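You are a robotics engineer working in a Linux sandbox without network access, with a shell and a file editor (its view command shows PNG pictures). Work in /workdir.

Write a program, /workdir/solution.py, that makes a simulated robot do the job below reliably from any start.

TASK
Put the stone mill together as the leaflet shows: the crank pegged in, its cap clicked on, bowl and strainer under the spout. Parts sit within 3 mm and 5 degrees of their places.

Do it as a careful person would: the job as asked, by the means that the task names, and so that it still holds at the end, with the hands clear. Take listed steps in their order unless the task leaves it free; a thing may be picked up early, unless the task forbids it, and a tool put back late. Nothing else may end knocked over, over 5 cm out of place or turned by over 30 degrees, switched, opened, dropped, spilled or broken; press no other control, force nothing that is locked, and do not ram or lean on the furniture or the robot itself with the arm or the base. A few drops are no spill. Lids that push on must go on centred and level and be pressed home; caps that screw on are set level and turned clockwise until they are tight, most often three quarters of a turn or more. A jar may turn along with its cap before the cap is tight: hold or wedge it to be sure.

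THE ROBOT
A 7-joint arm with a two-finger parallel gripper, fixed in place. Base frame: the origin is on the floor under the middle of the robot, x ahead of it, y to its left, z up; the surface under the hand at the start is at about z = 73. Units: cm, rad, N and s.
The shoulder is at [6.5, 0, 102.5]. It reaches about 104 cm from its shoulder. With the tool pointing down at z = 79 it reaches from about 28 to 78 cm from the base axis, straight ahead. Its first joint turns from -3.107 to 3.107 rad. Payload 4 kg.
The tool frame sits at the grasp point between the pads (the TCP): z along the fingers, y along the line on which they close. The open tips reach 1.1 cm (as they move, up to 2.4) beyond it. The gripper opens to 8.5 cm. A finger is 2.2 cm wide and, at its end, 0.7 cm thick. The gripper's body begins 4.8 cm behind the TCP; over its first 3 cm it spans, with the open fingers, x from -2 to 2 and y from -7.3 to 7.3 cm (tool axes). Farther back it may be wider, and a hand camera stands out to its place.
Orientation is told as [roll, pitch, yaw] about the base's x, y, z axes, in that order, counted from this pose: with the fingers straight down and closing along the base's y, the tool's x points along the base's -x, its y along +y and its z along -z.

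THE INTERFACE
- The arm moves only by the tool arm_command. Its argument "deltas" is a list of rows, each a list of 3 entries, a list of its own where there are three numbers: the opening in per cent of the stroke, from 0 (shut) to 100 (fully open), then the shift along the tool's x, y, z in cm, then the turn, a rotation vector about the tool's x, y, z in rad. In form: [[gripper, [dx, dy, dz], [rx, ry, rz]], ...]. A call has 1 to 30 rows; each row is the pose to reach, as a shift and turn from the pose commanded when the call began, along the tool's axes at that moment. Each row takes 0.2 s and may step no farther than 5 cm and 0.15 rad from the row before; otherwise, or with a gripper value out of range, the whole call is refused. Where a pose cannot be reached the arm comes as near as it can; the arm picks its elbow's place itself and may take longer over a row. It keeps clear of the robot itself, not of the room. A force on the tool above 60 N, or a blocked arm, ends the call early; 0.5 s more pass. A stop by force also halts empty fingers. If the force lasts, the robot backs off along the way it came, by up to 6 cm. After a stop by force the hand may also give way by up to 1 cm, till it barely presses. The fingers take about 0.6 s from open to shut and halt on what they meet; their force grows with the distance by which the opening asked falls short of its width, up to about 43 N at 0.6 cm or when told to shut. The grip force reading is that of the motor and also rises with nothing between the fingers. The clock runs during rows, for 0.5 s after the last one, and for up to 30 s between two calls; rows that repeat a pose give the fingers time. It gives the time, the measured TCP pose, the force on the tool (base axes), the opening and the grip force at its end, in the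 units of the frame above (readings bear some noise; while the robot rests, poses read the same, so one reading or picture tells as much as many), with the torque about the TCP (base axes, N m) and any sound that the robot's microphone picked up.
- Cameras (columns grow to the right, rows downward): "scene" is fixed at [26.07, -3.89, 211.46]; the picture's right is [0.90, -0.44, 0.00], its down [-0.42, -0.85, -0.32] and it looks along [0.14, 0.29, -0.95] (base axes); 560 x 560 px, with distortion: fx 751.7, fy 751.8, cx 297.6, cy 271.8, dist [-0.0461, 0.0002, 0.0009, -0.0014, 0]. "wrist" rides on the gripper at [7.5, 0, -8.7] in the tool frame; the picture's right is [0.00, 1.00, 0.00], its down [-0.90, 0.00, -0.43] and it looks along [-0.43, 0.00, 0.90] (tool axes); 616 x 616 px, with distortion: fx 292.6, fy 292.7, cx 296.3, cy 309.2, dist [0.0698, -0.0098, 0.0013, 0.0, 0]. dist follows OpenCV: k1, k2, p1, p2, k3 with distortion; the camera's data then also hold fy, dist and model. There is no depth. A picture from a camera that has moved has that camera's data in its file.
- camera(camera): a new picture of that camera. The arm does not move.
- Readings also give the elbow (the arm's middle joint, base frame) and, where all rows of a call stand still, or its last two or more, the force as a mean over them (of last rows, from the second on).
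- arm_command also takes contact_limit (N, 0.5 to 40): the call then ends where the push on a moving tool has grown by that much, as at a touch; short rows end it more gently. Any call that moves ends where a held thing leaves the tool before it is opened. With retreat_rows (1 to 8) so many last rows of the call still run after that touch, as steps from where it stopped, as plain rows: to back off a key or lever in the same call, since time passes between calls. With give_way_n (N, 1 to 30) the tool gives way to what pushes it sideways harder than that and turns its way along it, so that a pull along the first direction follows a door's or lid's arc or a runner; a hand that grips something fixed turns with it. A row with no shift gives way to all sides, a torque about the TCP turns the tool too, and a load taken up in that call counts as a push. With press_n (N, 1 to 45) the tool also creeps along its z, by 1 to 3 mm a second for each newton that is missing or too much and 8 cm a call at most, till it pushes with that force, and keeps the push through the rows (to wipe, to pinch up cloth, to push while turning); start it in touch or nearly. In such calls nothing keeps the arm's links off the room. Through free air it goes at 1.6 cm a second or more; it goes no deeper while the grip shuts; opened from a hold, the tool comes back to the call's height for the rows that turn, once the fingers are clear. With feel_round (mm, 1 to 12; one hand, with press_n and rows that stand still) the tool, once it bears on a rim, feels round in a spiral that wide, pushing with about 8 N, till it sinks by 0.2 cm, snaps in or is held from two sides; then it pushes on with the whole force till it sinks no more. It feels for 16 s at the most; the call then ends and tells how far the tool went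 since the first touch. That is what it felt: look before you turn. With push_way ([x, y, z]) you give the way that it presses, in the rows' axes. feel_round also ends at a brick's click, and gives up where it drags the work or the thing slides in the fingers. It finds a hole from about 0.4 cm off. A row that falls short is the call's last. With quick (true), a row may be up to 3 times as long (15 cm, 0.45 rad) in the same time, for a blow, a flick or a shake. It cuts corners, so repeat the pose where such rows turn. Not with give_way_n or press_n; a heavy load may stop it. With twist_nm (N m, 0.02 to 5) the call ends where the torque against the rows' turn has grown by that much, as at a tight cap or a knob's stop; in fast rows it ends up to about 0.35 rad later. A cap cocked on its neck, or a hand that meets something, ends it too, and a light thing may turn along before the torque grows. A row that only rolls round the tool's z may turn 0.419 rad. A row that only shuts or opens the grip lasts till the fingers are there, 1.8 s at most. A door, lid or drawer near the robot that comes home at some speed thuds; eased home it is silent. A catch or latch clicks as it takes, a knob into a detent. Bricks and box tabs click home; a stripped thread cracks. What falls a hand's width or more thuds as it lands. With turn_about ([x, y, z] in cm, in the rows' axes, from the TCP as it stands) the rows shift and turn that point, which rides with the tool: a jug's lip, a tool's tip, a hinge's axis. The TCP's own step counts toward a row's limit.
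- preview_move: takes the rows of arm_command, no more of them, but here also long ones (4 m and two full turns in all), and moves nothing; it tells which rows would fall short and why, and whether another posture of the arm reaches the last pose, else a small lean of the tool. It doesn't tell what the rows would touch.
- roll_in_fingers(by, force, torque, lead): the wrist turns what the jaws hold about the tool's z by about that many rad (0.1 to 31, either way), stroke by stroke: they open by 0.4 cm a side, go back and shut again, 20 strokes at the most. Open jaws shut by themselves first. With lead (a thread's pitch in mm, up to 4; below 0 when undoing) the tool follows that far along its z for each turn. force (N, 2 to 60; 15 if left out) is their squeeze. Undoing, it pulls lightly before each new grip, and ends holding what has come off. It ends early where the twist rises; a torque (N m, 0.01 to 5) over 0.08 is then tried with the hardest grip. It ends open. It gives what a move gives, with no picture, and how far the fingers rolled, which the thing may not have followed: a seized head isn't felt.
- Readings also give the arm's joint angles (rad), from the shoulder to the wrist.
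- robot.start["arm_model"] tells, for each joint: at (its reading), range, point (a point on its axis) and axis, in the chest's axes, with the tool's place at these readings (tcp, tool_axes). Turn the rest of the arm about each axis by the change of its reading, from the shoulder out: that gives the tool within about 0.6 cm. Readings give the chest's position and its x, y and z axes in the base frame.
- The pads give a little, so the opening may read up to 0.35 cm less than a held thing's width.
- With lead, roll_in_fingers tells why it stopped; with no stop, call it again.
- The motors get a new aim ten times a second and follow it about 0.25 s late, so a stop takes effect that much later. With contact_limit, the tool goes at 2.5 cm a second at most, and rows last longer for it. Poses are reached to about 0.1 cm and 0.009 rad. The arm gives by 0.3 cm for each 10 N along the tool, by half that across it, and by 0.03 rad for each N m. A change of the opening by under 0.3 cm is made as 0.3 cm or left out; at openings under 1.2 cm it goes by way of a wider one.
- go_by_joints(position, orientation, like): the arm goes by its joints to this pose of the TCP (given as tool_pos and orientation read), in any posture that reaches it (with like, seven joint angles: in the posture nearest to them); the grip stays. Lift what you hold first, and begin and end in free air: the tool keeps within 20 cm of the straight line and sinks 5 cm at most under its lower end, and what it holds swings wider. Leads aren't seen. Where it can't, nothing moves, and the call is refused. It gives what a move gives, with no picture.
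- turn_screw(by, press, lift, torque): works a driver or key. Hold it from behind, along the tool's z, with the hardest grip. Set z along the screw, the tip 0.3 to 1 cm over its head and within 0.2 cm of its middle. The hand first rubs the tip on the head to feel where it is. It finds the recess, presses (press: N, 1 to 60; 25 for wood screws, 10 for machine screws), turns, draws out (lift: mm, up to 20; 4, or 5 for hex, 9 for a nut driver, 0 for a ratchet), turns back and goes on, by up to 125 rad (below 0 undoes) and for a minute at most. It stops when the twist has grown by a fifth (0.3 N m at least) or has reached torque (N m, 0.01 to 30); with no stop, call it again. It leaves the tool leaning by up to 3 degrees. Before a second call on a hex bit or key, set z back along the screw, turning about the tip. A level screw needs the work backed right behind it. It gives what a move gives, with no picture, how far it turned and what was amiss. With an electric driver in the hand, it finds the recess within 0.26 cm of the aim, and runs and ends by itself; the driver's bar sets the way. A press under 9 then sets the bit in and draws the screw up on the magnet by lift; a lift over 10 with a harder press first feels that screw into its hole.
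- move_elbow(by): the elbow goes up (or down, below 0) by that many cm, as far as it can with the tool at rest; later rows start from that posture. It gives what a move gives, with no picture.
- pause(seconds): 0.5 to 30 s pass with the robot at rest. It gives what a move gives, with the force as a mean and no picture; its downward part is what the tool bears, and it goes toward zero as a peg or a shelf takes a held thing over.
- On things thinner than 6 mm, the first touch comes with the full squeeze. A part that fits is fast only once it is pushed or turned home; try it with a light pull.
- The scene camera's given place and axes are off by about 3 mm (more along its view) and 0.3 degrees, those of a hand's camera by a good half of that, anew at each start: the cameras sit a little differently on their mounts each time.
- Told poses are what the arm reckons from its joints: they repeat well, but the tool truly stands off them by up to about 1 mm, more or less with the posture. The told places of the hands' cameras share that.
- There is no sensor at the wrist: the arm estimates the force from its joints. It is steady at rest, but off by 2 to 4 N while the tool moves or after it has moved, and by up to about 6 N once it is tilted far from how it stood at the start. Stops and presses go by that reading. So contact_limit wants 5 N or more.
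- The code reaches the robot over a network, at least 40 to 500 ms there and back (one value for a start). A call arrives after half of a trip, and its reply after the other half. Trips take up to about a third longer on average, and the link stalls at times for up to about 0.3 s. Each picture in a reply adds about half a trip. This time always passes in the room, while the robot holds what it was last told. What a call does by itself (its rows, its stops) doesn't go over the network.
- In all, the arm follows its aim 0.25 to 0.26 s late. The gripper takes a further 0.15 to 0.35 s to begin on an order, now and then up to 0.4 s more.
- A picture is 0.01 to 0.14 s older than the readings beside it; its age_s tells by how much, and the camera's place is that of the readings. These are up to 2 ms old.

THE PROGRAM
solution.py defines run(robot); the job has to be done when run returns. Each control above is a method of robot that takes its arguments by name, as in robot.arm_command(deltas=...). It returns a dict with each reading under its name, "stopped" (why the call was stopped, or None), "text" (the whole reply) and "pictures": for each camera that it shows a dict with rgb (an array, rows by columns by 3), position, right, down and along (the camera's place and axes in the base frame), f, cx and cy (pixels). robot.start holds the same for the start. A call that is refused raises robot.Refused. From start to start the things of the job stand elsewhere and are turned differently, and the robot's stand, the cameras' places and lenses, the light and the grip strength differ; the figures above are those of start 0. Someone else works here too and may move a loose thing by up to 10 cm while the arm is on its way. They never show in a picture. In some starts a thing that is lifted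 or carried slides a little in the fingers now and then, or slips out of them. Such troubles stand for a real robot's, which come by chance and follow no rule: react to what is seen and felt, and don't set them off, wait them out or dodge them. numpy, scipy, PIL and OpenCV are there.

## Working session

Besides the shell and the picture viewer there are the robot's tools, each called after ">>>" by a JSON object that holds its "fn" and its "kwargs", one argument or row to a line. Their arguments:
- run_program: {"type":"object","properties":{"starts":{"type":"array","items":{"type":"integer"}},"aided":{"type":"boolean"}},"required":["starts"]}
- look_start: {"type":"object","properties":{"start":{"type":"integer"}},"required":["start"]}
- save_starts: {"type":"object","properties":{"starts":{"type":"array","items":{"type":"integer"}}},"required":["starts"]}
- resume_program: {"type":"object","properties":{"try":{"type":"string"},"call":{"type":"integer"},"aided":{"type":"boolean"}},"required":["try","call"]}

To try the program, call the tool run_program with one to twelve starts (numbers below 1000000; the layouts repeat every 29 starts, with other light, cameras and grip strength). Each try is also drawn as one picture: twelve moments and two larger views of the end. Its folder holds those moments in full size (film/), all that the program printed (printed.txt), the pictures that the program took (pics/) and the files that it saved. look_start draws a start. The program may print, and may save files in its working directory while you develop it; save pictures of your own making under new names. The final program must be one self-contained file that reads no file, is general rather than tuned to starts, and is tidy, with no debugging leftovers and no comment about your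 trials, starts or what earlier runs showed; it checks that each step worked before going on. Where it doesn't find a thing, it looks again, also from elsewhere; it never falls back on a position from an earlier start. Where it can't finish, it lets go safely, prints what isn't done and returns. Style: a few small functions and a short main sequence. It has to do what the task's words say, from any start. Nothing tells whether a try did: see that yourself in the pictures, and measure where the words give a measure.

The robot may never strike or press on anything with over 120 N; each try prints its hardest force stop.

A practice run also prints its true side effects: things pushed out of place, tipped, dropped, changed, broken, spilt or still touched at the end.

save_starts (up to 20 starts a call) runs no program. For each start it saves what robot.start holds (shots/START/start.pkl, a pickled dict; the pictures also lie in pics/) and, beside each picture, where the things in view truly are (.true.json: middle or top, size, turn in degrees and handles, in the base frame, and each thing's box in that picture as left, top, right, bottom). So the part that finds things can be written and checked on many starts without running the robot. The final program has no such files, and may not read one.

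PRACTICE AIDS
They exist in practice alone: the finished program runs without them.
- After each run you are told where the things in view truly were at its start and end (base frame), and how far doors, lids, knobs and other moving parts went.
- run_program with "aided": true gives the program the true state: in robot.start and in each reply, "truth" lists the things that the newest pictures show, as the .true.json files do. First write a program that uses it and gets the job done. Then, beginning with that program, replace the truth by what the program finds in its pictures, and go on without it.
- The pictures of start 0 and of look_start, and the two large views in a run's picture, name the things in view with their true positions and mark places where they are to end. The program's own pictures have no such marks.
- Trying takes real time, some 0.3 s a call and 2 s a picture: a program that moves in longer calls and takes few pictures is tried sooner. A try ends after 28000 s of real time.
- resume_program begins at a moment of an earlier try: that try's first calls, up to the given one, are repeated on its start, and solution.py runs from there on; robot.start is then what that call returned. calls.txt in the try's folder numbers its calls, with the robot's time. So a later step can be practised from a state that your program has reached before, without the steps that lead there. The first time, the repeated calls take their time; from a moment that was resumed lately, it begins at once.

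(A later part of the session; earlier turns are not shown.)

```bash
cd /workdir && cat src/a_geometry.py src/b_things.py src/c_vision.py
```

```text
"""Puts the stone mill together in the order of its leaflet. Units: cm, rad, N."""
import re
from collections import namedtuple
from contextlib import suppress
from functools import cached_property, lru_cache

import cv2
import numpy as np
from scipy import ndimage
from scipy.spatial import KDTree
from scipy.spatial.transform import Rotation

X, Y, UP = np.eye(3)
TABLE = 73.0


# ---------------------------------------------------------------- geometry

def unit(v):
    return v / (np.linalg.norm(v, axis=-1, keepdims=True) + 1e-12)


def spin(vector):
    return Rotation.from_rotvec(vector).as_matrix()


def turn_of(matrix):
    return Rotation.from_matrix(matrix).as_rotvec()


def heading(angle):
    return np.array([np.cos(angle), np.sin(angle), 0.0])


def wrap(angle):
    return (angle + np.pi) % (2 * np.pi) - np.pi


def around(count):
    return np.arange(count) * 2 * np.pi / count


def spread(points, count):
    """So many of the points, each as far as can be from those before it."""
    chosen = [points[KDTree(points).query(points.mean(0))[1]]]
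    while len(chosen) < count:
        chosen.append(points[KDTree(chosen).query(points)[0].argmax()])
    return np.array(chosen)


class Pose:
    """A frame. pose(points) maps points out of it, a * b chains, pose + v shifts."""

    def __init__(self, p=(0, 0, 0), R=np.eye(3)):
        self.p, self.R = np.array(p, float), np.array(R, float)

    def __call__(self, points):
        return np.asarray(points, float) @ self.R.T + self.p

    def __mul__(self, other):
        return Pose(self(other.p), self.R @ other.R)

    def __add__(self, shift):
        return Pose(self.p + shift, self.R)

    def inv(self):
        return Pose(-self.R.T @ self.p, self.R.T)

    def nudged(self, step):
        return Pose(self.p + step[:3], spin(step[3:]) @ self.R)

    def turned(self, vector, about):
        return Pose(about + spin(vector) @ (self.p - about), spin(vector) @ self.R)

    @property
    def yaw(self):
        return np.arctan2(self.R[1, 0], self.R[0, 0])

    @property
    def tilt(self):
        return np.arccos(np.clip(self.R[2, 2], -1, 1))


def upright(p, yaw=0.0):
    return Pose(p, spin(UP * yaw))


def hand(p, yaw, lean=0.0):
    """Tool pose, fingers down, with the camera side toward yaw and the tips leaning to it."""
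    return Pose(p, spin(UP * yaw) @ np.diag([1.0, -1, -1]) @ spin(Y * lean))


FACETS = np.array([heading(a) * np.cos(e) + UP * np.sin(e) for a in around(16)
                   for e in np.radians([-55, -27, 0, 27, 55])] + [UP, -UP])


class Solid:
    """A convex piece: its corner points, and planes that enclose them."""

    def __init__(self, points, colour=None):
        self.points, self.colour = np.array(points, float), colour
        self.bounds = (self.points @ FACETS.T).max(0)
        self.middle = (self.points.max(0) + self.points.min(0)) / 2
        self.radius = np.linalg.norm(self.points - self.middle, axis=1).max()

    def stretch(self, start, rays, margin=0.0):
        """Where each line start + t * ray enters and leaves the solid, swollen by the margin."""
        slope = rays @ FACETS.T + 1e-9
        meet = (self.bounds + margin - start @ FACETS.T) / slope
        return np.where(slope < 0, meet, -np.inf).max(-1), np.where(slope > 0, meet, np.inf).min(-1)

    def hides(self, eye, points, margin):
        """Which points lie behind the solid as seen from the eye."""
        rays = points - eye
        hidden = np.linalg.norm(np.cross(unit(rays), self.middle - eye), axis=1) < self.radius + margin
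        if hidden.any():
            enter, leave = self.stretch(eye, rays[hidden], margin)
            hidden[hidden] = enter.clip(0) < leave.clip(None, 1)
        return hidden

    def filling(self, spacing):
        """A lattice of points that fills the solid."""
        axes = [np.linspace(a, b, int((b - a) / spacing) + 2) for a, b in zip(self.points.min(0), self.points.max(0))]
        points = np.stack(np.meshgrid(*axes), -1).reshape(-1, 3)
        return points[(points @ FACETS.T - self.bounds).max(1) < 0.01]


def ring(radius, z, x=0.0, y=0.0, count=64):
    a = around(count)
    return np.c_[x + radius * np.cos(a), y + radius * np.sin(a), np.full(count, z)]


def lathe(colour, *profile):
    return Solid(np.vstack([ring(r, z) for r, z in profile]), colour)


def pit(radius, z, x):
    """The dark mouth of a hole."""
    return Solid(np.vstack([ring(radius, z + 0.03, x), ring(radius, z + 0.04, x)]), "dark")


def slab(colour, x0, x1, half, z0, z1, corner=0.15, bevel=0.1):
    levels = ((z0, bevel), (z0 + bevel, 0), (z1 - bevel, 0), (z1, bevel))
    return Solid(np.vstack([ring(corner - cut, z, x, y, 12) for z, cut in levels
                            for x in (x0 + corner, x1 - corner)
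                            for y in (corner - half, half - corner)]), colour)


# ---------------------------------------------------------------- the things

Shape = namedtuple("Shape", "solids marks", defaults=[()])

# Each thing stands on z = 0 of its frame. Marks are the rims of holes and steps.
SHAPES = {
    "bed": Shape([slab("wood", -9.5, 20.5, 8.8, 0, 2, 1, 0.15),
                  lathe("grey", (8.08, 7.8), (8.38, 8.1), (8.38, 11.1), (8.08, 11.4)),
                  lathe("grey", (4.98, 11), (4.98, 11.8)),
                  slab("grey", 7, 11.6, 1.73, 9, 11.4, 0.3, 0.2)],
                 [ring(4.98, 11.8), ring(1.05, 11.8), ring(2.5, 2, 14.7)]),
    "block": Shape([slab("wood", -9, 9, 2.5, 0, 2.4, 0.4), pit(1.2, 2.4, 6.4)], [ring(0.45, 2.4, -2.8)]),
    "bush": Shape([lathe("bronze", (0.9, 0), (1, 0.1), (1, 2.1), (0.9, 2.2))],
                  [ring(0.6, 0), ring(0.6, 2.2)]),
    "pin": Shape([lathe("steel", (0.4, 0), (0.5, 0.1), (0.5, 4.3), (0.4, 4.4))]),
    "stone": Shape([lathe("grey", (4.85, 0), (5, 0.15), (5, 5.2), (4.8, 5.4)), pit(1.2, 5.4, 2.7)],
                   [ring(0.44, 5.4, -3.55)]),
    "crank": Shape([slab("pale", -4.4, 1.77, 1.3, 0, 1.9, 0.25, 0.12),
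                    slab("pale", 1.4, 4.4, 0.96, 0, 1.9)],
                   [ring(0.72, 1.9, -3), ring(0.5, 1.9, 3.17)]),
    "peg": Shape([lathe("red", (0.3, 0), (0.38, 0.08), (0.38, 3.08)),
                  lathe("red", (0.79, 3.08), (0.79, 4.1), (0.62, 4.28))]),
    "spindle": Shape([lathe("pale", (0.5, 0), (0.6, 0.1), (0.6, 1.8)),
                      lathe("pale", (1, 1.8), (1, 2.25)),
                      lathe("pale", (0.6, 2.25), (0.6, 8), (0.5, 8.1))]),
    "grip": Shape([lathe("red", (1.12, 0), (1.3, 0.18), (1.3, 4.82), (1.12, 5))],
                  [ring(0.79, 0), ring(0.79, 5)]),
    "cap": Shape([lathe("pale", (1.09, 0), (1.09, 1.28), (0.88, 1.5))], [ring(0.65, 0)]),
    "hopper": Shape([lathe("pale", (1.08, 0), (1.08, 1.2)),
                     lathe("pale", (1.48, 1.2), (2.69, 3.6), (2.69, 4.6))], [ring(2.4, 4.6)]),
    "bowl": Shape([lathe("blue", (2.3, 0), (4, 2.2), (4.38, 4.2))]),
    "strainer": Shape([lathe("grey", (1.8, 0), (3.5, 2), (3.5, 2.1)),
                       lathe("grey", (4.56, 2.05), (4.56, 2.19)),
                       slab("pale", 4.35, 7.55, 0.8, 2.07, 2.95)], [ring(3.6, 2.19)]),
}
ROUND = ("bush", "pin", "peg", "spindle", "grip", "cap", "hopper", "bowl")
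REVERSIBLE = ("bush", "pin", "grip", "crank")

# The ways a thing can rest on a flat top, as turns in degrees about its x and y.
RESTS = {"crank": [(0, 0), (90, 0), (0, -90)],
         "bush": [(0, 0), (0, 90)], "pin": [(0, 0), (0, 90)], "grip": [(0, 0), (0, 90)],
         "peg": [(0, 0), (0, 82), (0, 180)], "spindle": [(0, 0), (0, 94)],
         "cap": [(0, 0), (0, 90), (0, 180)], "hopper": [(0, 0), (0, 25), (0, 66), (0, 88), (0, 180)],
         "bowl": [(0, 0), (0, 180)], "strainer": [(0, 0), (0, 20), (0, 173)]}
HOMES = {"pin": Pose([-7, 0, 0.4]), "spindle": Pose([1.4, 0, 0.6])}

Part = namedtuple("Part", "name parent place depth width tips waist way", defaults=[None, -UP])

# In the leaflet's order. place: in the parent's frame. depth: how far the part goes in, along way.
# width: between the fingers. tips: how high over the part's foot they end. waist: where to hold it to turn it over.
PARTS = [
    Part("bush", "bed", Pose([0, 0, 10.4]), 1.4, 2.0, 1.55, 1.25),
    Part("pin", "bush", Pose(), 2.2, 1.0, 2.6, 2.4),
    Part("stone", "bed", Pose([0, 0, 11.8]), 3.0, 7.2, 3.2),
    Part("crank", "stone", Pose([-6.72, 0, 2.18]), 2.7, 2.6, 0.35, 0.95, X),
    Part("peg", "stone", Pose([-3.55, 0, 2.32]), 3.1, 1.58, 3.25, 3.6),
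    Part("spindle", "crank", Pose([-3, 0, 0.1]), 1.8, 1.2, 4.4, 4.6),
    Part("grip", "spindle", Pose([0, 0, 2.25]), 5.85, 2.6, 2.4, 2.5),
    Part("cap", "spindle", Pose([0, 0, 7.3]), 0.8, 2.18, 0.35, 1.1),
    Part("hopper", "stone", Pose([2.7, 0, 4.2]), 1.2, 5.38, 2.9, 4.1),
    Part("bowl", "bed", Pose([14.7, 0, 1.55]), 0.5, 0.4, 2.4),
    Part("strainer", "bowl", Pose([0, 0, 2.2]), 2.1, 1.6, 1.7),
]
PARENTS = {part.name: part.parent for part in PARTS}


@lru_cache(None)
def corners(name):
    return np.vstack([solid.points for solid in SHAPES[name].solids])


def middle(name):
    return (corners(name).max(0) + corners(name).min(0)) / 2


@lru_cache(None)
def resting_poses(name):
    """The thing in each way that it can rest on z = 0, with its middle over the origin."""
    poses = [Pose(R=spin(np.radians([*rest, 0]))) for rest in RESTS.get(name, [(0, 0)])]
    return [pose + -np.r_[pose(middle(name))[:2], pose(corners(name))[:, 2].min()] for pose in poses]


def directions(name, rest, count):
    """The turns about the vertical that make a difference to a thing that rests so."""
    return around(1 if name in ROUND and abs(rest.R[2, 2]) > 0.999 else count)


def equivalents(name, pose, flips=False):
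    """The poses in which a thing fills the same space as in this one."""
    poses = [pose, pose * Pose().turned(np.pi * X, middle(name))][:1 + (flips and name in REVERSIBLE)]
    if name not in ROUND:
        return poses
    return [each * upright([0, 0, 0], np.arctan2(each.R[2, 1], each.R[2, 0]) + yaw)
            for each in poses for yaw in around(24)]


def tip_reach(width):
    """How far the finger tips stand beyond the TCP at this opening."""
    return 2.4 - 1.3 * (width / 8.5) ** 2


@lru_cache(None)
def gripper(width):
    """Solids in the tool frame: the two pads, the linkage, the body and the camera."""
    tip = tip_reach(width)
    face = np.vstack([ring(0.49, 0, x, tip - 0.49, 16)[:, :2] for x in (-0.61, 0.61)]
                     + [[[-1.1, tip - 3.75], [1.1, tip - 3.75]]])
    pads = [Solid([[x, side * (width / 2 + y), z] for x, z in face for y in (0, 0.66)])
            for side in (-1, 1)]
    knuckle = [(0.5, 1.9), (0.85, 1.9), (3.1, 4.9), (3.1, 5.6), (0.5, 5.6)]
    links = [Solid([[x, side * (width / 2 + y), tip - back] for x in (-1.35, 1.35)
                    for y, back in knuckle]) for side in (-1, 1)]
    links += [Solid([[x, side * y, z] for x in (-2, 2) for y, z in
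                     ((width / 2 + 0.3, tip - 4), (width / 2 + 3.1, tip - 5), (6.3, -7), (0.6, -7))])
              for side in (-1, 1)]
    return pads + links + [slab(None, -2, 2, 4, -8, -4.8),
                           lathe(None, (4.4, -36), (4.4, -8.5)),
                           slab(None, 4, 10.2, 2, -14, -8.3), slab(None, 4, 8.2, 4.8, -18, -14.5)]


@lru_cache(None)
def gripper_points(width):
    """Points all over the gripper: those of the pads, of the linkage and body, and of the wrist and camera."""
    solids = gripper(width)
    return [np.vstack([np.vstack([spread(solid.points, 12), solid.filling(spacing)]) for solid in group])
            for group, spacing in ((solids[:2], 0.8), (solids[2:7], 1.3), (solids[7:], 2.0))]


# ---------------------------------------------------------------- measuring in pictures

# Each material's stretch, and its width, in the plane of log(R/G) and log(B/G) counted from the table's green.
COLOURS = {"table": ((0, -0.04), (0, 0.04), 0.045), "grey": ((0.15, 0.27), (0.22, 0.18), 0.04),
           "blue": ((0.03, 0.42), (-0.25, 0.65), 0.09), "pale": ((0.28, -0.03), (0.45, -0.27), 0.045),
           "wood": ((0.44, 0.03), (0.62, -0.28), 0.04), "bronze": ((0.42, -0.42), (0.5, -1.1), 0.1),
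           "red": ((0.62, 0.16), (0.95, -0.05), 0.1)}


class View:
    """A picture of the wrist camera, with the tool's pose and opening as it was taken."""

    def __init__(self, picture, tool, mount, width):
        self.rgb = picture["rgb"].astype(np.float32)
        self.tool, self.eye = tool, tool * mount
        self.focal = np.array([picture["f"], picture["fy"]])
        self.centre = np.array([picture["cx"], picture["cy"]])
        self.dist = np.array(picture["dist"], float)
        self.blinds = [(solid, tool) for solid in gripper(round(width, 1))[:7]]

    @cached_property
    def chances(self):
        """For each material, a picture of the chance that a pixel shows it."""
        light = np.log(cv2.GaussianBlur(self.rgb, (0, 0), 0.7) + 6)
        tint = light[..., ::2] - light[..., 1:2]
        green = (tint[..., 0] < -0.02) & (tint[..., 1] < -0.12) & (light[..., 1] > 3.5)
        tint -= np.median(tint[green], 0) if green.mean() > 0.01 else (-0.13, -0.28)
        likely = {}
        for name, (start, end, width) in COLOURS.items():
            off, along = tint - np.float32(start), np.float32(end) - np.float32(start)
            off -= (off @ along / (along @ along)).clip(0, 1)[..., None] * along
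            likely[name] = (1 + (off ** 2).sum(2) / (6 * width ** 2)) ** -4
        total = sum(likely.values()) + 0.01
        chances = {name: value / total for name, value in likely.items()}
        bright = light.mean(2)
        darker = cv2.resize(cv2.medianBlur((bright[::4, ::4] * 40).astype(np.uint8), 25), bright.shape) / 40 - bright
        chances["dark"] = np.float32((darker - 0.3) / 0.4).clip(0, 1)
        patches = ndimage.label(chances["red"] > 0.5)[0]
        chances["card"] = np.float32((patches > 0) & (np.bincount(patches.ravel())[patches] > 10000))
        if chances["card"].any():
            duller = np.average(light[..., 0], weights=chances["card"]) - light[..., 0]
            chances["red"] *= 1 - chances["card"] * (1.6 - 4 * duller).clip(0, 1)
        chances["steel"] = chances["grey"]
        return chances

    def flat(self, points):
        local = (points - self.eye.p) @ self.eye.R
        return local[..., :2] / np.maximum(local[..., 2:], 0.1)

    def project(self, points):
        x, y = np.moveaxis(self.flat(points), -1, 0)
        k1, k2, p1, p2 = self.dist[:4]
        r = np.minimum(x * x + y * y, 4)
        gain = 1 + k1 * r + k2 * r * r
        return np.stack([x * gain + 2 * p1 * x * y + p2 * (r + 2 * x * x),
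                         y * gain + p1 * (r + 2 * y * y) + 2 * p2 * x * y], -1) * self.focal + self.centre

    def sees(self, points, others=()):
        """Which points are in the picture, and behind neither the gripper nor the others."""
        pixels = self.project(points)
        seen = ((pixels > 4) & (pixels < len(self.rgb) - 5)).all(1)
        for solid, pose in self.blinds + list(others):
            back = pose.inv()
            seen &= ~solid.hides(back(self.eye.p), back(points), 0.02)
        return seen


def sample(image, pixels):
    pixels = pixels.astype(np.float32)
    return cv2.remap(image, pixels[..., 0], pixels[..., 1], cv2.INTER_CUBIC, borderMode=cv2.BORDER_REPLICATE)


def lookup(image, pixels):
    """The image at these pixels, and whether they lie in it."""
    index = np.rint(pixels).astype(int)
    kept = index.clip(0, len(image) - 1)
    return image[kept[..., 1], kept[..., 0]], (kept == index).all(-1)


def contour(points, flat):
    """Evenly spaced points round the outline of convex points that project to flat, and its outward normals."""
    order = cv2.convexHull(flat.astype(np.float32), returnPoints=False)[:, 0]
    order = np.r_[order, order[0]]
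    run = np.r_[0, np.cumsum(np.linalg.norm(np.diff(flat[order], axis=0), axis=1))] + 1e-9
    at = np.linspace(0, run[-1], int(np.clip(run[-1] / 1.5, 16, 300)), endpoint=False)
    before, here, after = (np.column_stack([np.interp((at + d) % run[-1], run, c) for c in np.c_[points, flat][order].T])
                           for d in (-1, 0, 1))
    along = unit((after - before)[:, 3:])
    return here[:, :3], np.c_[along[:, 1], -along[:, 0]]


def outline(view, shape, pose, others=()):
    """The points of a thing's edges that the view shows, their normals and the colour within them."""
    found, eye = [], pose.inv()(view.eye.p)
    for piece in list(shape.solids) + list(shape.marks):
        solid = isinstance(piece, Solid)
        points = piece.points if solid else piece
        points, normals = contour(points, view.flat(pose(points)) * view.focal)
        nearer = points + 0.15 * unit(eye - points)
        keep = view.sees(pose(nearer), others)
        for own in shape.solids:
            if own is not piece:
                keep &= ~own.hides(eye, nearer, 0.0)
                if solid and own.colour == piece.colour:
                    keep &= ~own.hides(eye, points + 3 * unit(points - eye), 0.03)
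        found.append((points[keep], normals[keep], np.full(keep.sum(), piece.colour if solid else None, object)))
    return [np.concatenate(column) for column in zip(*found)]


def nearest_edges(view, pixels, normals, colours, reach):
    """Offset along each normal to the likeliest edge, best one where the colour ends, and that edge's strength."""
    steps = np.arange(-reach - 1.5, reach + 1.6, 0.5)
    lines = pixels[:, None] + steps[:, None] * normals[:, None]
    strips = ndimage.gaussian_filter1d(sample(view.rgb, lines), 1.5, axis=0)
    own = np.zeros(lines.shape[:2])
    for colour in set(colours) - {None}:
        own[colours == colour] = sample(view.chances[colour], lines[colours == colour])
    ending = -7.5 * ndimage.gaussian_filter1d(own, 3, axis=1, order=1, mode="nearest")
    slope = 2 * ndimage.gaussian_filter1d(strips, 1.2, axis=1, order=1)
    grey = slope.mean(2, keepdims=True)
    edge = np.sqrt(grey[..., 0] ** 2 + 4 * ((slope - grey) ** 2).sum(2))
    if reach > 8:
        edge = 10 * ending.clip(0)
    peaks = edge * (edge == ndimage.maximum_filter1d(edge, 3, axis=1))
    peaks[:, :2] = peaks[:, -2:] = 0
    appeal = np.sqrt(peaks) * (1 + 2 * ending.clip(-0.25, 1)) * np.exp(-0.5 * (steps / reach) ** 2)
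    best = appeal.argmax(1).clip(1, len(steps) - 2)
    rows = np.arange(len(best))
    a, b, c = (edge[rows, best + d] for d in (-1, 0, 1))
    return steps[best] + 0.25 * np.clip((a - c) / (a - 2 * b + c - 1e-6), -1, 1), peaks[rows, best]


def fit(views, shape, pose, slack, others=(), reaches=(8, 5, 3, 2, 2)):
    """Lays a thing's outline onto the pictures' edges.

    The rows of slack are the shifts and turns that the pose is likely to be off by.
    Returns the pose and the share of the outline that has an edge under it.
    """
    slack = np.diag(slack) if np.ndim(slack) == 1 else np.array(slack)
    amounts = np.zeros(len(slack))
    for reach in reaches:
        now, rows = pose.nudged(amounts @ slack), []
        for view in views:
            points, normals, colours = outline(view, shape, now, others)
            if len(points) >= 8:
                pixels = view.project(now(points))
                moves = [((view.project(now.nudged(s * 1e-3)(points)) - pixels) * normals).sum(1) * 1e3
                         for s in slack]
                rows.append(np.column_stack(moves + list(nearest_edges(view, pixels, normals, colours, reach))))
        if not rows:
            return pose, 0.0
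        rows = np.vstack(rows)
        moves, offsets, trust = rows[:, :-2], rows[:, -2], np.minimum(rows[:, -1] / 6, 1) ** 2
        step = np.zeros(len(slack))
        for scale in reach / np.arange(1, 5):
            weighted = moves.T * trust / (1 + ((offsets - moves @ step) / scale) ** 2) ** 2 / 4
            step = np.linalg.solve(weighted @ moves + np.eye(len(slack)), weighted @ offsets - amounts)
        amounts += step
    return pose.nudged(amounts @ slack), float(np.mean((trust > 0.3) & (abs(offsets - moves @ step) < 1)))


def calibrate(pictures, mount, width):
    """The wrist camera's true place on the tool, from where it shows the open finger pads."""
    views = [View(picture, Pose(), mount, width) for picture in pictures]
    for view in views:
        view.blinds = [(Solid([[x, side * (width / 2 + y), z] for x in (-wide, wide) for y in (near, 2) for z in span]),
                        Pose()) for side in (-1, 1)
                       for wide, near, span in ((1.2, 0.6, (0.1, -3)), (1.3, -0.1, (-2.4, -4)))]
    pose, _ = fit(views, Shape(gripper(width)[:2]), Pose(), [0.3, 0.3, 0.4, 0.003, 0.003, 0.003])
    return pose.inv() * mount
```

```bash
cd /workdir && cat src/d_arm.py src/e_bench.py
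```

```text
# ---------------------------------------------------------------- the arm

SHOULDER = np.array([6.0, 0.0, 102.5])
UPPER_ARM, FOREARM, HAND = 42.08, 31.43, 31.0
LONGEST_SPAN = 72.9
TOOL_AT_ZERO = np.diag([-1.0, 1, -1])
OPEN = 8.5


class Trouble(Exception):
    """A step did not go as it should."""


class Failure(Exception):
    """The job cannot be finished."""


def span_to(tool):
    return np.linalg.norm(tool(-HAND * UP) - SHOULDER)


def posture(tool):
    """Joint angles that reach this pose with the elbow up, or None."""
    wrist, span = tool(-HAND * UP) - SHOULDER, span_to(tool)
    if not 26 < span < LONGEST_SPAN:
        return None
    base = np.arctan2(wrist[1], wrist[0])
    elbow = np.arccos((span ** 2 - UPPER_ARM ** 2 - FOREARM ** 2) / (2 * UPPER_ARM * FOREARM))
    lift = np.arccos(wrist[2] / span) - np.arctan2(FOREARM * np.sin(elbow), UPPER_ARM + FOREARM * np.cos(elbow))
    R = (spin(UP * base) @ spin(Y * (lift + elbow))).T @ tool.R
    roll, bend, twist = np.arctan2(R[1, 2], R[0, 2]), np.arccos(R[2, 2]), np.arctan2(R[2, 1], R[2, 0])
    if bend > 1.95 or abs(roll) > 2.0 or abs(twist) > 2.85:
        return None
    return [base, lift, 0.0, elbow, -roll, bend, twist]


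def within_reach(tool):
    """The same TCP, with the wrist leaned toward the shoulder as far as that needs."""
    across = unit(np.cross(tool.p - SHOULDER, UP))
    for _ in range(200):
        if span_to(tool) < LONGEST_SPAN:
            break
        tool = tool.turned(across * 0.004, tool.p)
    return tool


def to_polar(tool):
    """Radius, azimuth, height, lean (two numbers) and twist of the tool about the arm's base."""
    x, y, _ = tool.p - SHOULDER
    azimuth = np.arctan2(y, x)
    R = spin(-UP * azimuth) @ tool.R
    lean = unit(np.cross(-UP, R[:, 2])) * np.arccos(np.clip(-R[2, 2], -1, 1))
    return np.array([np.hypot(x, y), azimuth, tool.p[2], lean[0], lean[1], Pose(R=spin(-lean) @ R).yaw])


def from_polar(radius, azimuth, z, lean_x, lean_y, twist):
    R = spin(UP * azimuth) @ spin([lean_x, lean_y, 0]) @ hand([0, 0, 0], twist).R
    return Pose(SHOULDER * X + radius * heading(azimuth) + UP * z, R)


def between(start, goal, stride):
    """Poses on the straight way from start to goal, the goal included."""
    step = np.r_[goal.p - start.p, turn_of(goal.R @ start.R.T)]
    count = int(max(np.linalg.norm(step[:3]) / stride, np.linalg.norm(step[3:]) / 0.11)) + 1
    return [start.nudged(step * k / count) for k in range(1, count + 1)]


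def eye_of(picture):
    axes = np.array([picture["right"], picture["down"], picture["along"]]).T
    return Pose(picture["position"], spin(turn_of(axes)))


class Arm:
    """Moves the tool to poses in the base frame. held is the pose of the part in the fingers, if there is one."""

    def __init__(self, robot):
        self.robot, self.opening, self.held = robot, OPEN, None
        self.note(robot.start)
        self.mount = self.told_mount = self.pose.inv() * eye_of(robot.start["pictures"]["wrist"])

    def note(self, reply):
        self.pose = Pose(reply["tool_pos"], Rotation.from_euler("xyz", reply["orientation"]).as_matrix() @ TOOL_AT_ZERO)
        self.width, self.reply = reply["grip_width"], reply
        if self.held and "left the tool" in str(reply["stopped"]):
            self.held = None
            raise Trouble("it slipped out of the fingers")

    def send(self, poses, **options):
        rows = [[float(self.opening / OPEN * 100), step.p.tolist(), turn_of(step.R).tolist()]
                for step in (self.pose.inv() * pose for pose in poses)]
        self.note(self.robot.arm_command(deltas=rows, **options))

    def follow(self, poses, **options):
        """Runs through the poses and tells whether the arm got to the last one."""
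        while poses:
            rows = between(self.pose, poses[0], 4.5) + poses[1:]
            rows, poses = rows[:29], rows[29:]
            self.send(rows + rows[-1:], **options)
            if self.reply["stopped"] or np.linalg.norm(self.pose.p - rows[-1].p) > 1.5:
                return False
        return True

    def line(self, goal, stride=2.0, **options):
        return self.follow(between(self.pose, goal, stride), **options)

    def press(self, way, force, seconds, **options):
        self.send([self.pose] * int(5 * seconds), press_n=force, push_way=(way @ self.pose.R).tolist(), **options)

    def swing(self, goal):
        """Goes to a pose in free air by the joints, with the elbow up."""
        angles = Rotation.from_matrix(goal.R @ TOOL_AT_ZERO).as_euler("xyz")
        self.note(self.robot.go_by_joints(position=goal.p.tolist(), orientation=angles.tolist(),
                                          like=[float(a) for a in posture(goal)]))

    def grip(self, opening):
        self.opening = min(opening, OPEN)
        if opening:
            self.held = None
        self.send([self.pose] * 2)

    def picture(self):
        picture = self.robot.camera(camera="wrist")["pictures"]["wrist"]
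        self.pose = eye_of(picture) * self.told_mount.inv()
        return picture

    def look(self):
        return View(self.picture(), self.pose, self.mount, self.width)


# ---------------------------------------------------------------- what stands where

CELL, CORNER, CELLS = 0.25, np.array([-50.0, -80.0]), 720
MARGINS = (0.25, 0.75, 2.0)
LEDGE_HEIGHT, LEDGE_WIDTH = TABLE + 33, 8.0


def map_at(grid, points):
    cells = ((points[..., :2] - CORNER) / CELL).astype(int).clip(0, CELLS - 1)
    return grid[cells[..., 0], cells[..., 1]]


class Relief:
    """A height map of things, and copies in which they are widened by each of the MARGINS."""

    def __init__(self, ground, solids):
        self.heights = ground.copy()
        for solid, pose in solids:
            cells = ((pose(solid.points)[:, :2] - CORNER) / CELL).astype(int).clip(0, CELLS - 1)
            (i0, j0), (i1, j1) = cells.min(0), cells.max(0) + 1
            feet = np.dstack([*((np.mgrid[i0:i1, j0:j1] + 0.5) * CELL + CORNER[:, None, None]),
                              np.zeros((i1 - i0, j1 - j0))])
            enter, leave = solid.stretch(pose.inv()(feet), pose.R[2])
            patch = self.heights[i0:i1, j0:j1]
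            np.maximum(patch, np.where(enter < leave, leave, TABLE), out=patch)
        self.widened = [cv2.dilate(self.heights, cv2.getStructuringElement(
            cv2.MORPH_ELLIPSE, (int(2 * margin / CELL) + 1,) * 2)) for margin in MARGINS]

    def sunk(self, points, margin):
        """How deep the deepest of these points is in the widened things."""
        return (map_at(self.widened[MARGINS.index(margin)], points) - points[..., 2]).max(-1)


class Bench:
    """The table and the poses of the things, as last seen."""

    def __init__(self):
        self.poses, self.mounted, self.clicked = {}, [], False
        self.table, self.half_length, self.azimuth = Pose(), np.inf, 0.0
        self.ground = np.full((CELLS, CELLS), TABLE, np.float32)

    def solids(self, without=None):
        return [(solid, pose) for name, pose in self.poses.items() if name != without
                for solid in SHAPES[name].solids]

    def relief(self, without=None):
        return Relief(self.ground, self.solids(without))

    def inboard(self, points):
        """How far points are from the table's ends, where walls and ledges may be."""
        return self.half_length - abs(self.table.inv()(points)[..., 1])

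    def depth(self, points):
        """How far points are from the table's front edge and ends."""
        return np.minimum(self.inboard(points), self.table.inv()(points)[..., 0])

    def fouls_wall(self, points):
        return (self.inboard(points) < np.where(points[..., 2] > LEDGE_HEIGHT, LEDGE_WIDTH, 1.5)).any()

    def place_of(self, part):
        place = self.poses[part.parent] * part.place
        return upright(place.p, self.poses["bed"].yaw) if part.name == "strainer" else place

    def move(self, name, pose):
        """Notes a thing's new pose; what is mounted on it goes along."""
        change, moved = pose * self.poses[name].inv(), [name]
        for part in PARTS:
            if part.parent in moved and part.name in self.mounted:
                moved.append(part.name)
        for other in moved:
            self.poses[other] = change * self.poses[other]


def table_grid(spacing, centre=SHOULDER, radius=105):
    steps = np.arange(-radius, radius, spacing)
    offsets = np.stack(np.meshgrid(steps, steps), -1).reshape(-1, 2)
    offsets = offsets[np.linalg.norm(offsets, axis=1) < radius]
    return np.c_[centre[:2] + offsets, np.full(len(offsets), TABLE)]


def find_table(views):
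    """A frame in the middle of the table's front edge, x pointing across it, and half the length seen."""
    grid, green = table_grid(0.7), False
    for view in views:
        chance, shown = lookup(cv2.erode(view.chances["table"], np.ones((5, 5))), view.project(grid))
        green = green | (shown & (chance > 0.7))
    points = grid[green]
    points = points[KDTree(points).query_ball_point(points, 3, return_length=True) > 20]
    yaw = max(around(720), key=lambda a: ((points - SHOULDER) @ heading(a)).min())
    local = upright([0, 0, 0], -yaw)(points)
    low, high = local.min(0), local.max(0)
    return upright([0, 0, 0], yaw) * Pose([low[0], (low[1] + high[1]) / 2, TABLE]), (high[1] - low[1]) / 2


def map_clutter(bench, views):
    """A height map of whatever else hides the table. It is taken to rise steeply from its near side."""
    cells = np.mgrid[0:160, -200:200].transpose(1, 2, 0) / 2
    points = bench.table(np.dstack([cells, np.zeros(cells.shape[:2])]))
    free = hidden = card = False
    for view in views:
        known = np.zeros(view.rgb.shape[:2], np.uint8)
        for solid, pose in bench.solids() + view.blinds:
            cv2.fillConvexPoly(known, cv2.convexHull(view.project(pose(solid.points)).astype(np.int32)), 1)
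        pixels, known = view.project(points), cv2.dilate(known, np.ones((9, 9)))
        flat, shown = lookup(view.chances["table"] + view.chances["card"], pixels)
        free |= shown & (flat > 0.7)
        card |= shown & (lookup(view.chances["card"], pixels)[0] > 0.5)
        hidden |= shown & (lookup(known, pixels)[0] == 0)
    hidden = ndimage.binary_opening(hidden & ~ndimage.binary_opening(free, iterations=2), iterations=3)
    heights = np.zeros(hidden.shape, np.float32)
    for row in range(1, len(heights)):
        heights[row] = hidden[row] * (ndimage.maximum_filter1d(heights[row - 1], 3) + 1).clip(2, 28)
    cells = np.mgrid[0:CELLS, 0:CELLS].transpose(1, 2, 0) * CELL + CORNER
    index = (bench.table.inv()(np.dstack([cells, np.zeros((CELLS, CELLS))]))[..., :2] * 2 + [0, 200]).T
    return TABLE + ndimage.map_coordinates(np.maximum(heights, np.float32(0.1) * card), index, order=0).T


# ---------------------------------------------------------------- finding things

FOUND, LIKELY, CERTAIN = 0.3, 0.6, 0.85
SAMPLES = 24

Match = namedtuple("Match", "pose score")


@lru_cache(None)
def insides(solid):
    """Points all through a solid, clear of its surface."""
    shrink = max(0.7, 1 - 2 / solid.radius)
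    return solid.middle + shrink * (spread(solid.filling(solid.radius / 7), 2 * SAMPLES) - solid.middle)


@lru_cache(None)
def probes(name, rest):
    """For each colour of a resting thing: points that show it from above, and points just beside those."""
    solids, found = SHAPES[name].solids, []
    sky = rest.inv()(UP * 1e4)
    for colour in dict.fromkeys(solid.colour for solid in solids):
        inner, outer = [], []
        for solid in (s for s in solids if s.colour == colour):
            rim, normals = contour(solid.points, rest(solid.points)[:, :2] * 20)
            outer.append(rim + normals @ rest.R[:2] * (0.5 + 0.05 * solid.radius))
            inner.append(insides(solid))
        inner, outer = np.vstack(inner), np.vstack(outer)
        for solid in solids:
            if solid.colour == colour:
                outer = outer[~solid.hides(sky, outer - 30 * rest.R[2], 0.3)]
            else:
                inner = inner[~solid.hides(sky, inner, 0.0)]
        if len(inner):
            found.append((colour, rest(spread(inner, SAMPLES)), rest(spread(outer, SAMPLES))))
    return found


def unclaimed(view, colour, others):
    """Where the view shows this material outside of the things already known."""
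    chance = view.chances[colour].copy()
    for solid, pose in others:
        if solid.colour == colour:
            pixels = view.project(pose(solid.points)).astype(np.int32)
            cv2.fillConvexPoly(chance, cv2.convexHull(pixels), 0)
    return chance


def share(view, chance, points):
    """The mean chance over each row of points; less if few of them are in the picture."""
    values, shown = lookup(chance, view.project(points))
    return (values * shown).sum(-1) / np.maximum(shown.sum(-1), 0.6 * shown.shape[-1])


def guesses(views, name, rest, spots, others):
    """The poses in which a thing's colours agree best with the pictures, each with the views that show it best."""
    size = np.ptp(corners(name), axis=0).max()
    turns = [upright([0, 0, 0], yaw) for yaw in directions(name, rest, 36 if size > 12.5 else 16)]
    maps = [{colour: unclaimed(view, colour, others) for colour, _, _ in probes(name, rest)} for view in views]
    turned = [(colour, np.array([turn(inner) for turn in turns]), np.array([turn(outer) for turn in turns]))
              for colour, inner, outer in probes(name, rest)]

    def contrast(which, spots, count):
        return np.array([sum(share(view, chance[colour], spots[:, None] + inner[which, :count])
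                             - share(view, chance[colour], spots[:, None] + outer[which, :count])
                             for colour, inner, outer in turned) for view, chance in zip(views, maps)])

    def agreed(scores):
        return np.sort(scores, 0)[-2:].mean(0)

    hearts = spots[:, None] + rest(middle(name)) + ring(size / 12, 0, count=5)
    spots = spots[agreed([share(view, sum(chance.values()), hearts) for view, chance in zip(views, maps)]) > 0.2]
    which, spots = np.repeat(np.arange(len(turns)), len(spots)), np.tile(spots, (len(turns), 1))
    for count, keep in ((6, 3000), (SAMPLES, 200)):
        scores = contrast(which, spots, count)
        best = np.argsort(-agreed(scores))[:keep]
        which, spots, scores = which[best], spots[best], scores[:, best]
    kept = []
    for index, spot, score in zip(which, spots, scores.T):
        pose = turns[index] * rest + spot
        if len(kept) < 4 and all(apart(name, pose, other) > 1 + size / 8 for other, _ in kept):
            kept.append((pose, [views[v] for v in np.argsort(-score)[:3]]))
    return kept


def apart(name, a, b):
    """How far two poses of a thing differ at its ends."""
    ends = corners(name)[::7] * (UP if name in ROUND else 1)
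    return np.linalg.norm(a(ends) - b(ends), axis=1).max()


def colour_match(views, name, pose, others):
    """How well a thing's colours fill its outline and end there, from 0 to 1."""
    shape, within, beyond = SHAPES[name], {}, []
    known = others + [(solid, pose) for solid in shape.solids]
    for view in views:
        points, normals, colours = outline(view, shape, pose, others)
        for colour in {solid.colour for solid in shape.solids}:
            inner = pose(np.vstack([insides(solid) for solid in shape.solids if solid.colour == colour]))
            inner = inner[view.sees(inner, others + [(s, pose) for s in shape.solids if s.colour != colour])]
            within.setdefault(colour, []).extend(lookup(view.chances[colour], view.project(inner))[0])
            outer = (view.project(pose(points)) + 3 * normals)[colours == colour]
            beyond.extend(lookup(unclaimed(view, colour, known), outer)[0])
    shares = [np.mean(values) for values in within.values() if len(values) > 3]
    return float(np.clip(1.3 * np.mean(shares) - np.mean(beyond), 0, 1)) if shares and beyond else 0.0


def loose_slack(name, pose, shift, lift, tilt, yaw):
    """Slack for a thing that rests somewhere: it may be off, tilted or turned about its middle."""
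    arm = pose.p - pose(middle(name))
    return ([np.r_[move, 0, 0, 0] for move in (shift * X, shift * Y, lift * UP)]
            + [np.r_[np.cross(turn, arm), turn] for turn in (tilt * X, tilt * Y, yaw * UP)])


def judge(views, name, pose, others, slack, reaches=(8, 5, 3, 2, 2)):
    """Fits a thing near this pose. Returns the pose and how well edges and colour agree, from 0 to 1."""
    pose, support = fit(views, SHAPES[name], pose, slack, others, reaches)
    return Match(pose, support * max(colour_match(views, name, pose, others), 0.6 * (name == 'pin')))


def best_of(matches):
    return max(matches, key=lambda match: match.score, default=Match(None, 0.0))


def lookalikes(name, pose):
    """The pose, and another that is easily taken for it."""
    if name == "crank":
        return [pose, pose * Pose().turned(np.pi * UP, middle(name))]
    if name == "hopper" and 0.05 < pose.tilt < 0.6:
        return [pose, pose.turned(np.cross(pose.R[:, 2], UP), pose(4.3 * UP))]
    return [pose]


def refit(bench, views, name, pose, shift):
    """Fits a loose thing that is within about this shift of the pose."""
    tilt = 0.06 if name == "hopper" else 0.1 / np.ptp(corners(name), axis=0).max()
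    return best_of(judge(views, name, each, bench.solids(without=name), loose_slack(name, each, shift, 0.12, tilt, 0.15),
                         (4 + 6 * shift, 3 + 3 * shift, 4, 2, 2)) for each in lookalikes(name, pose))


def detect(bench, views, name, near=SHOULDER, radius=105):
    """The likeliest pose of a loose thing in these views."""
    size, best = np.ptp(corners(name), axis=0), Match(None, 0.0)
    if name in HOMES:
        best = refit(bench, views, name, bench.poses["block"] * HOMES[name], 0.1)
        if best.score > FOUND:
            return best
    spacing = np.clip(np.sort(size)[1] / 6, 0.3, 2)
    spots = table_grid(spacing, near, radius)
    spots = spots[(bench.depth(spots) > 0) & (map_at(bench.ground, spots) < TABLE + 3)]
    spots[:, 2] = map_at(bench.relief(without=name).heights, spots) if size.max() < 9 else TABLE
    for rest in resting_poses(name):
        if best.score > LIKELY:
            spots = spots[np.linalg.norm(spots - best.pose.p, axis=1) < size.max()]
        found = best_of(refit(bench, shown, name, pose, spacing)
                        for pose, shown in guesses(views, name, rest, spots, bench.solids(without=name)))
        best = found if found.score > best.score + 0.03 else best
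        if best.score > CERTAIN:
            break
    return best
```

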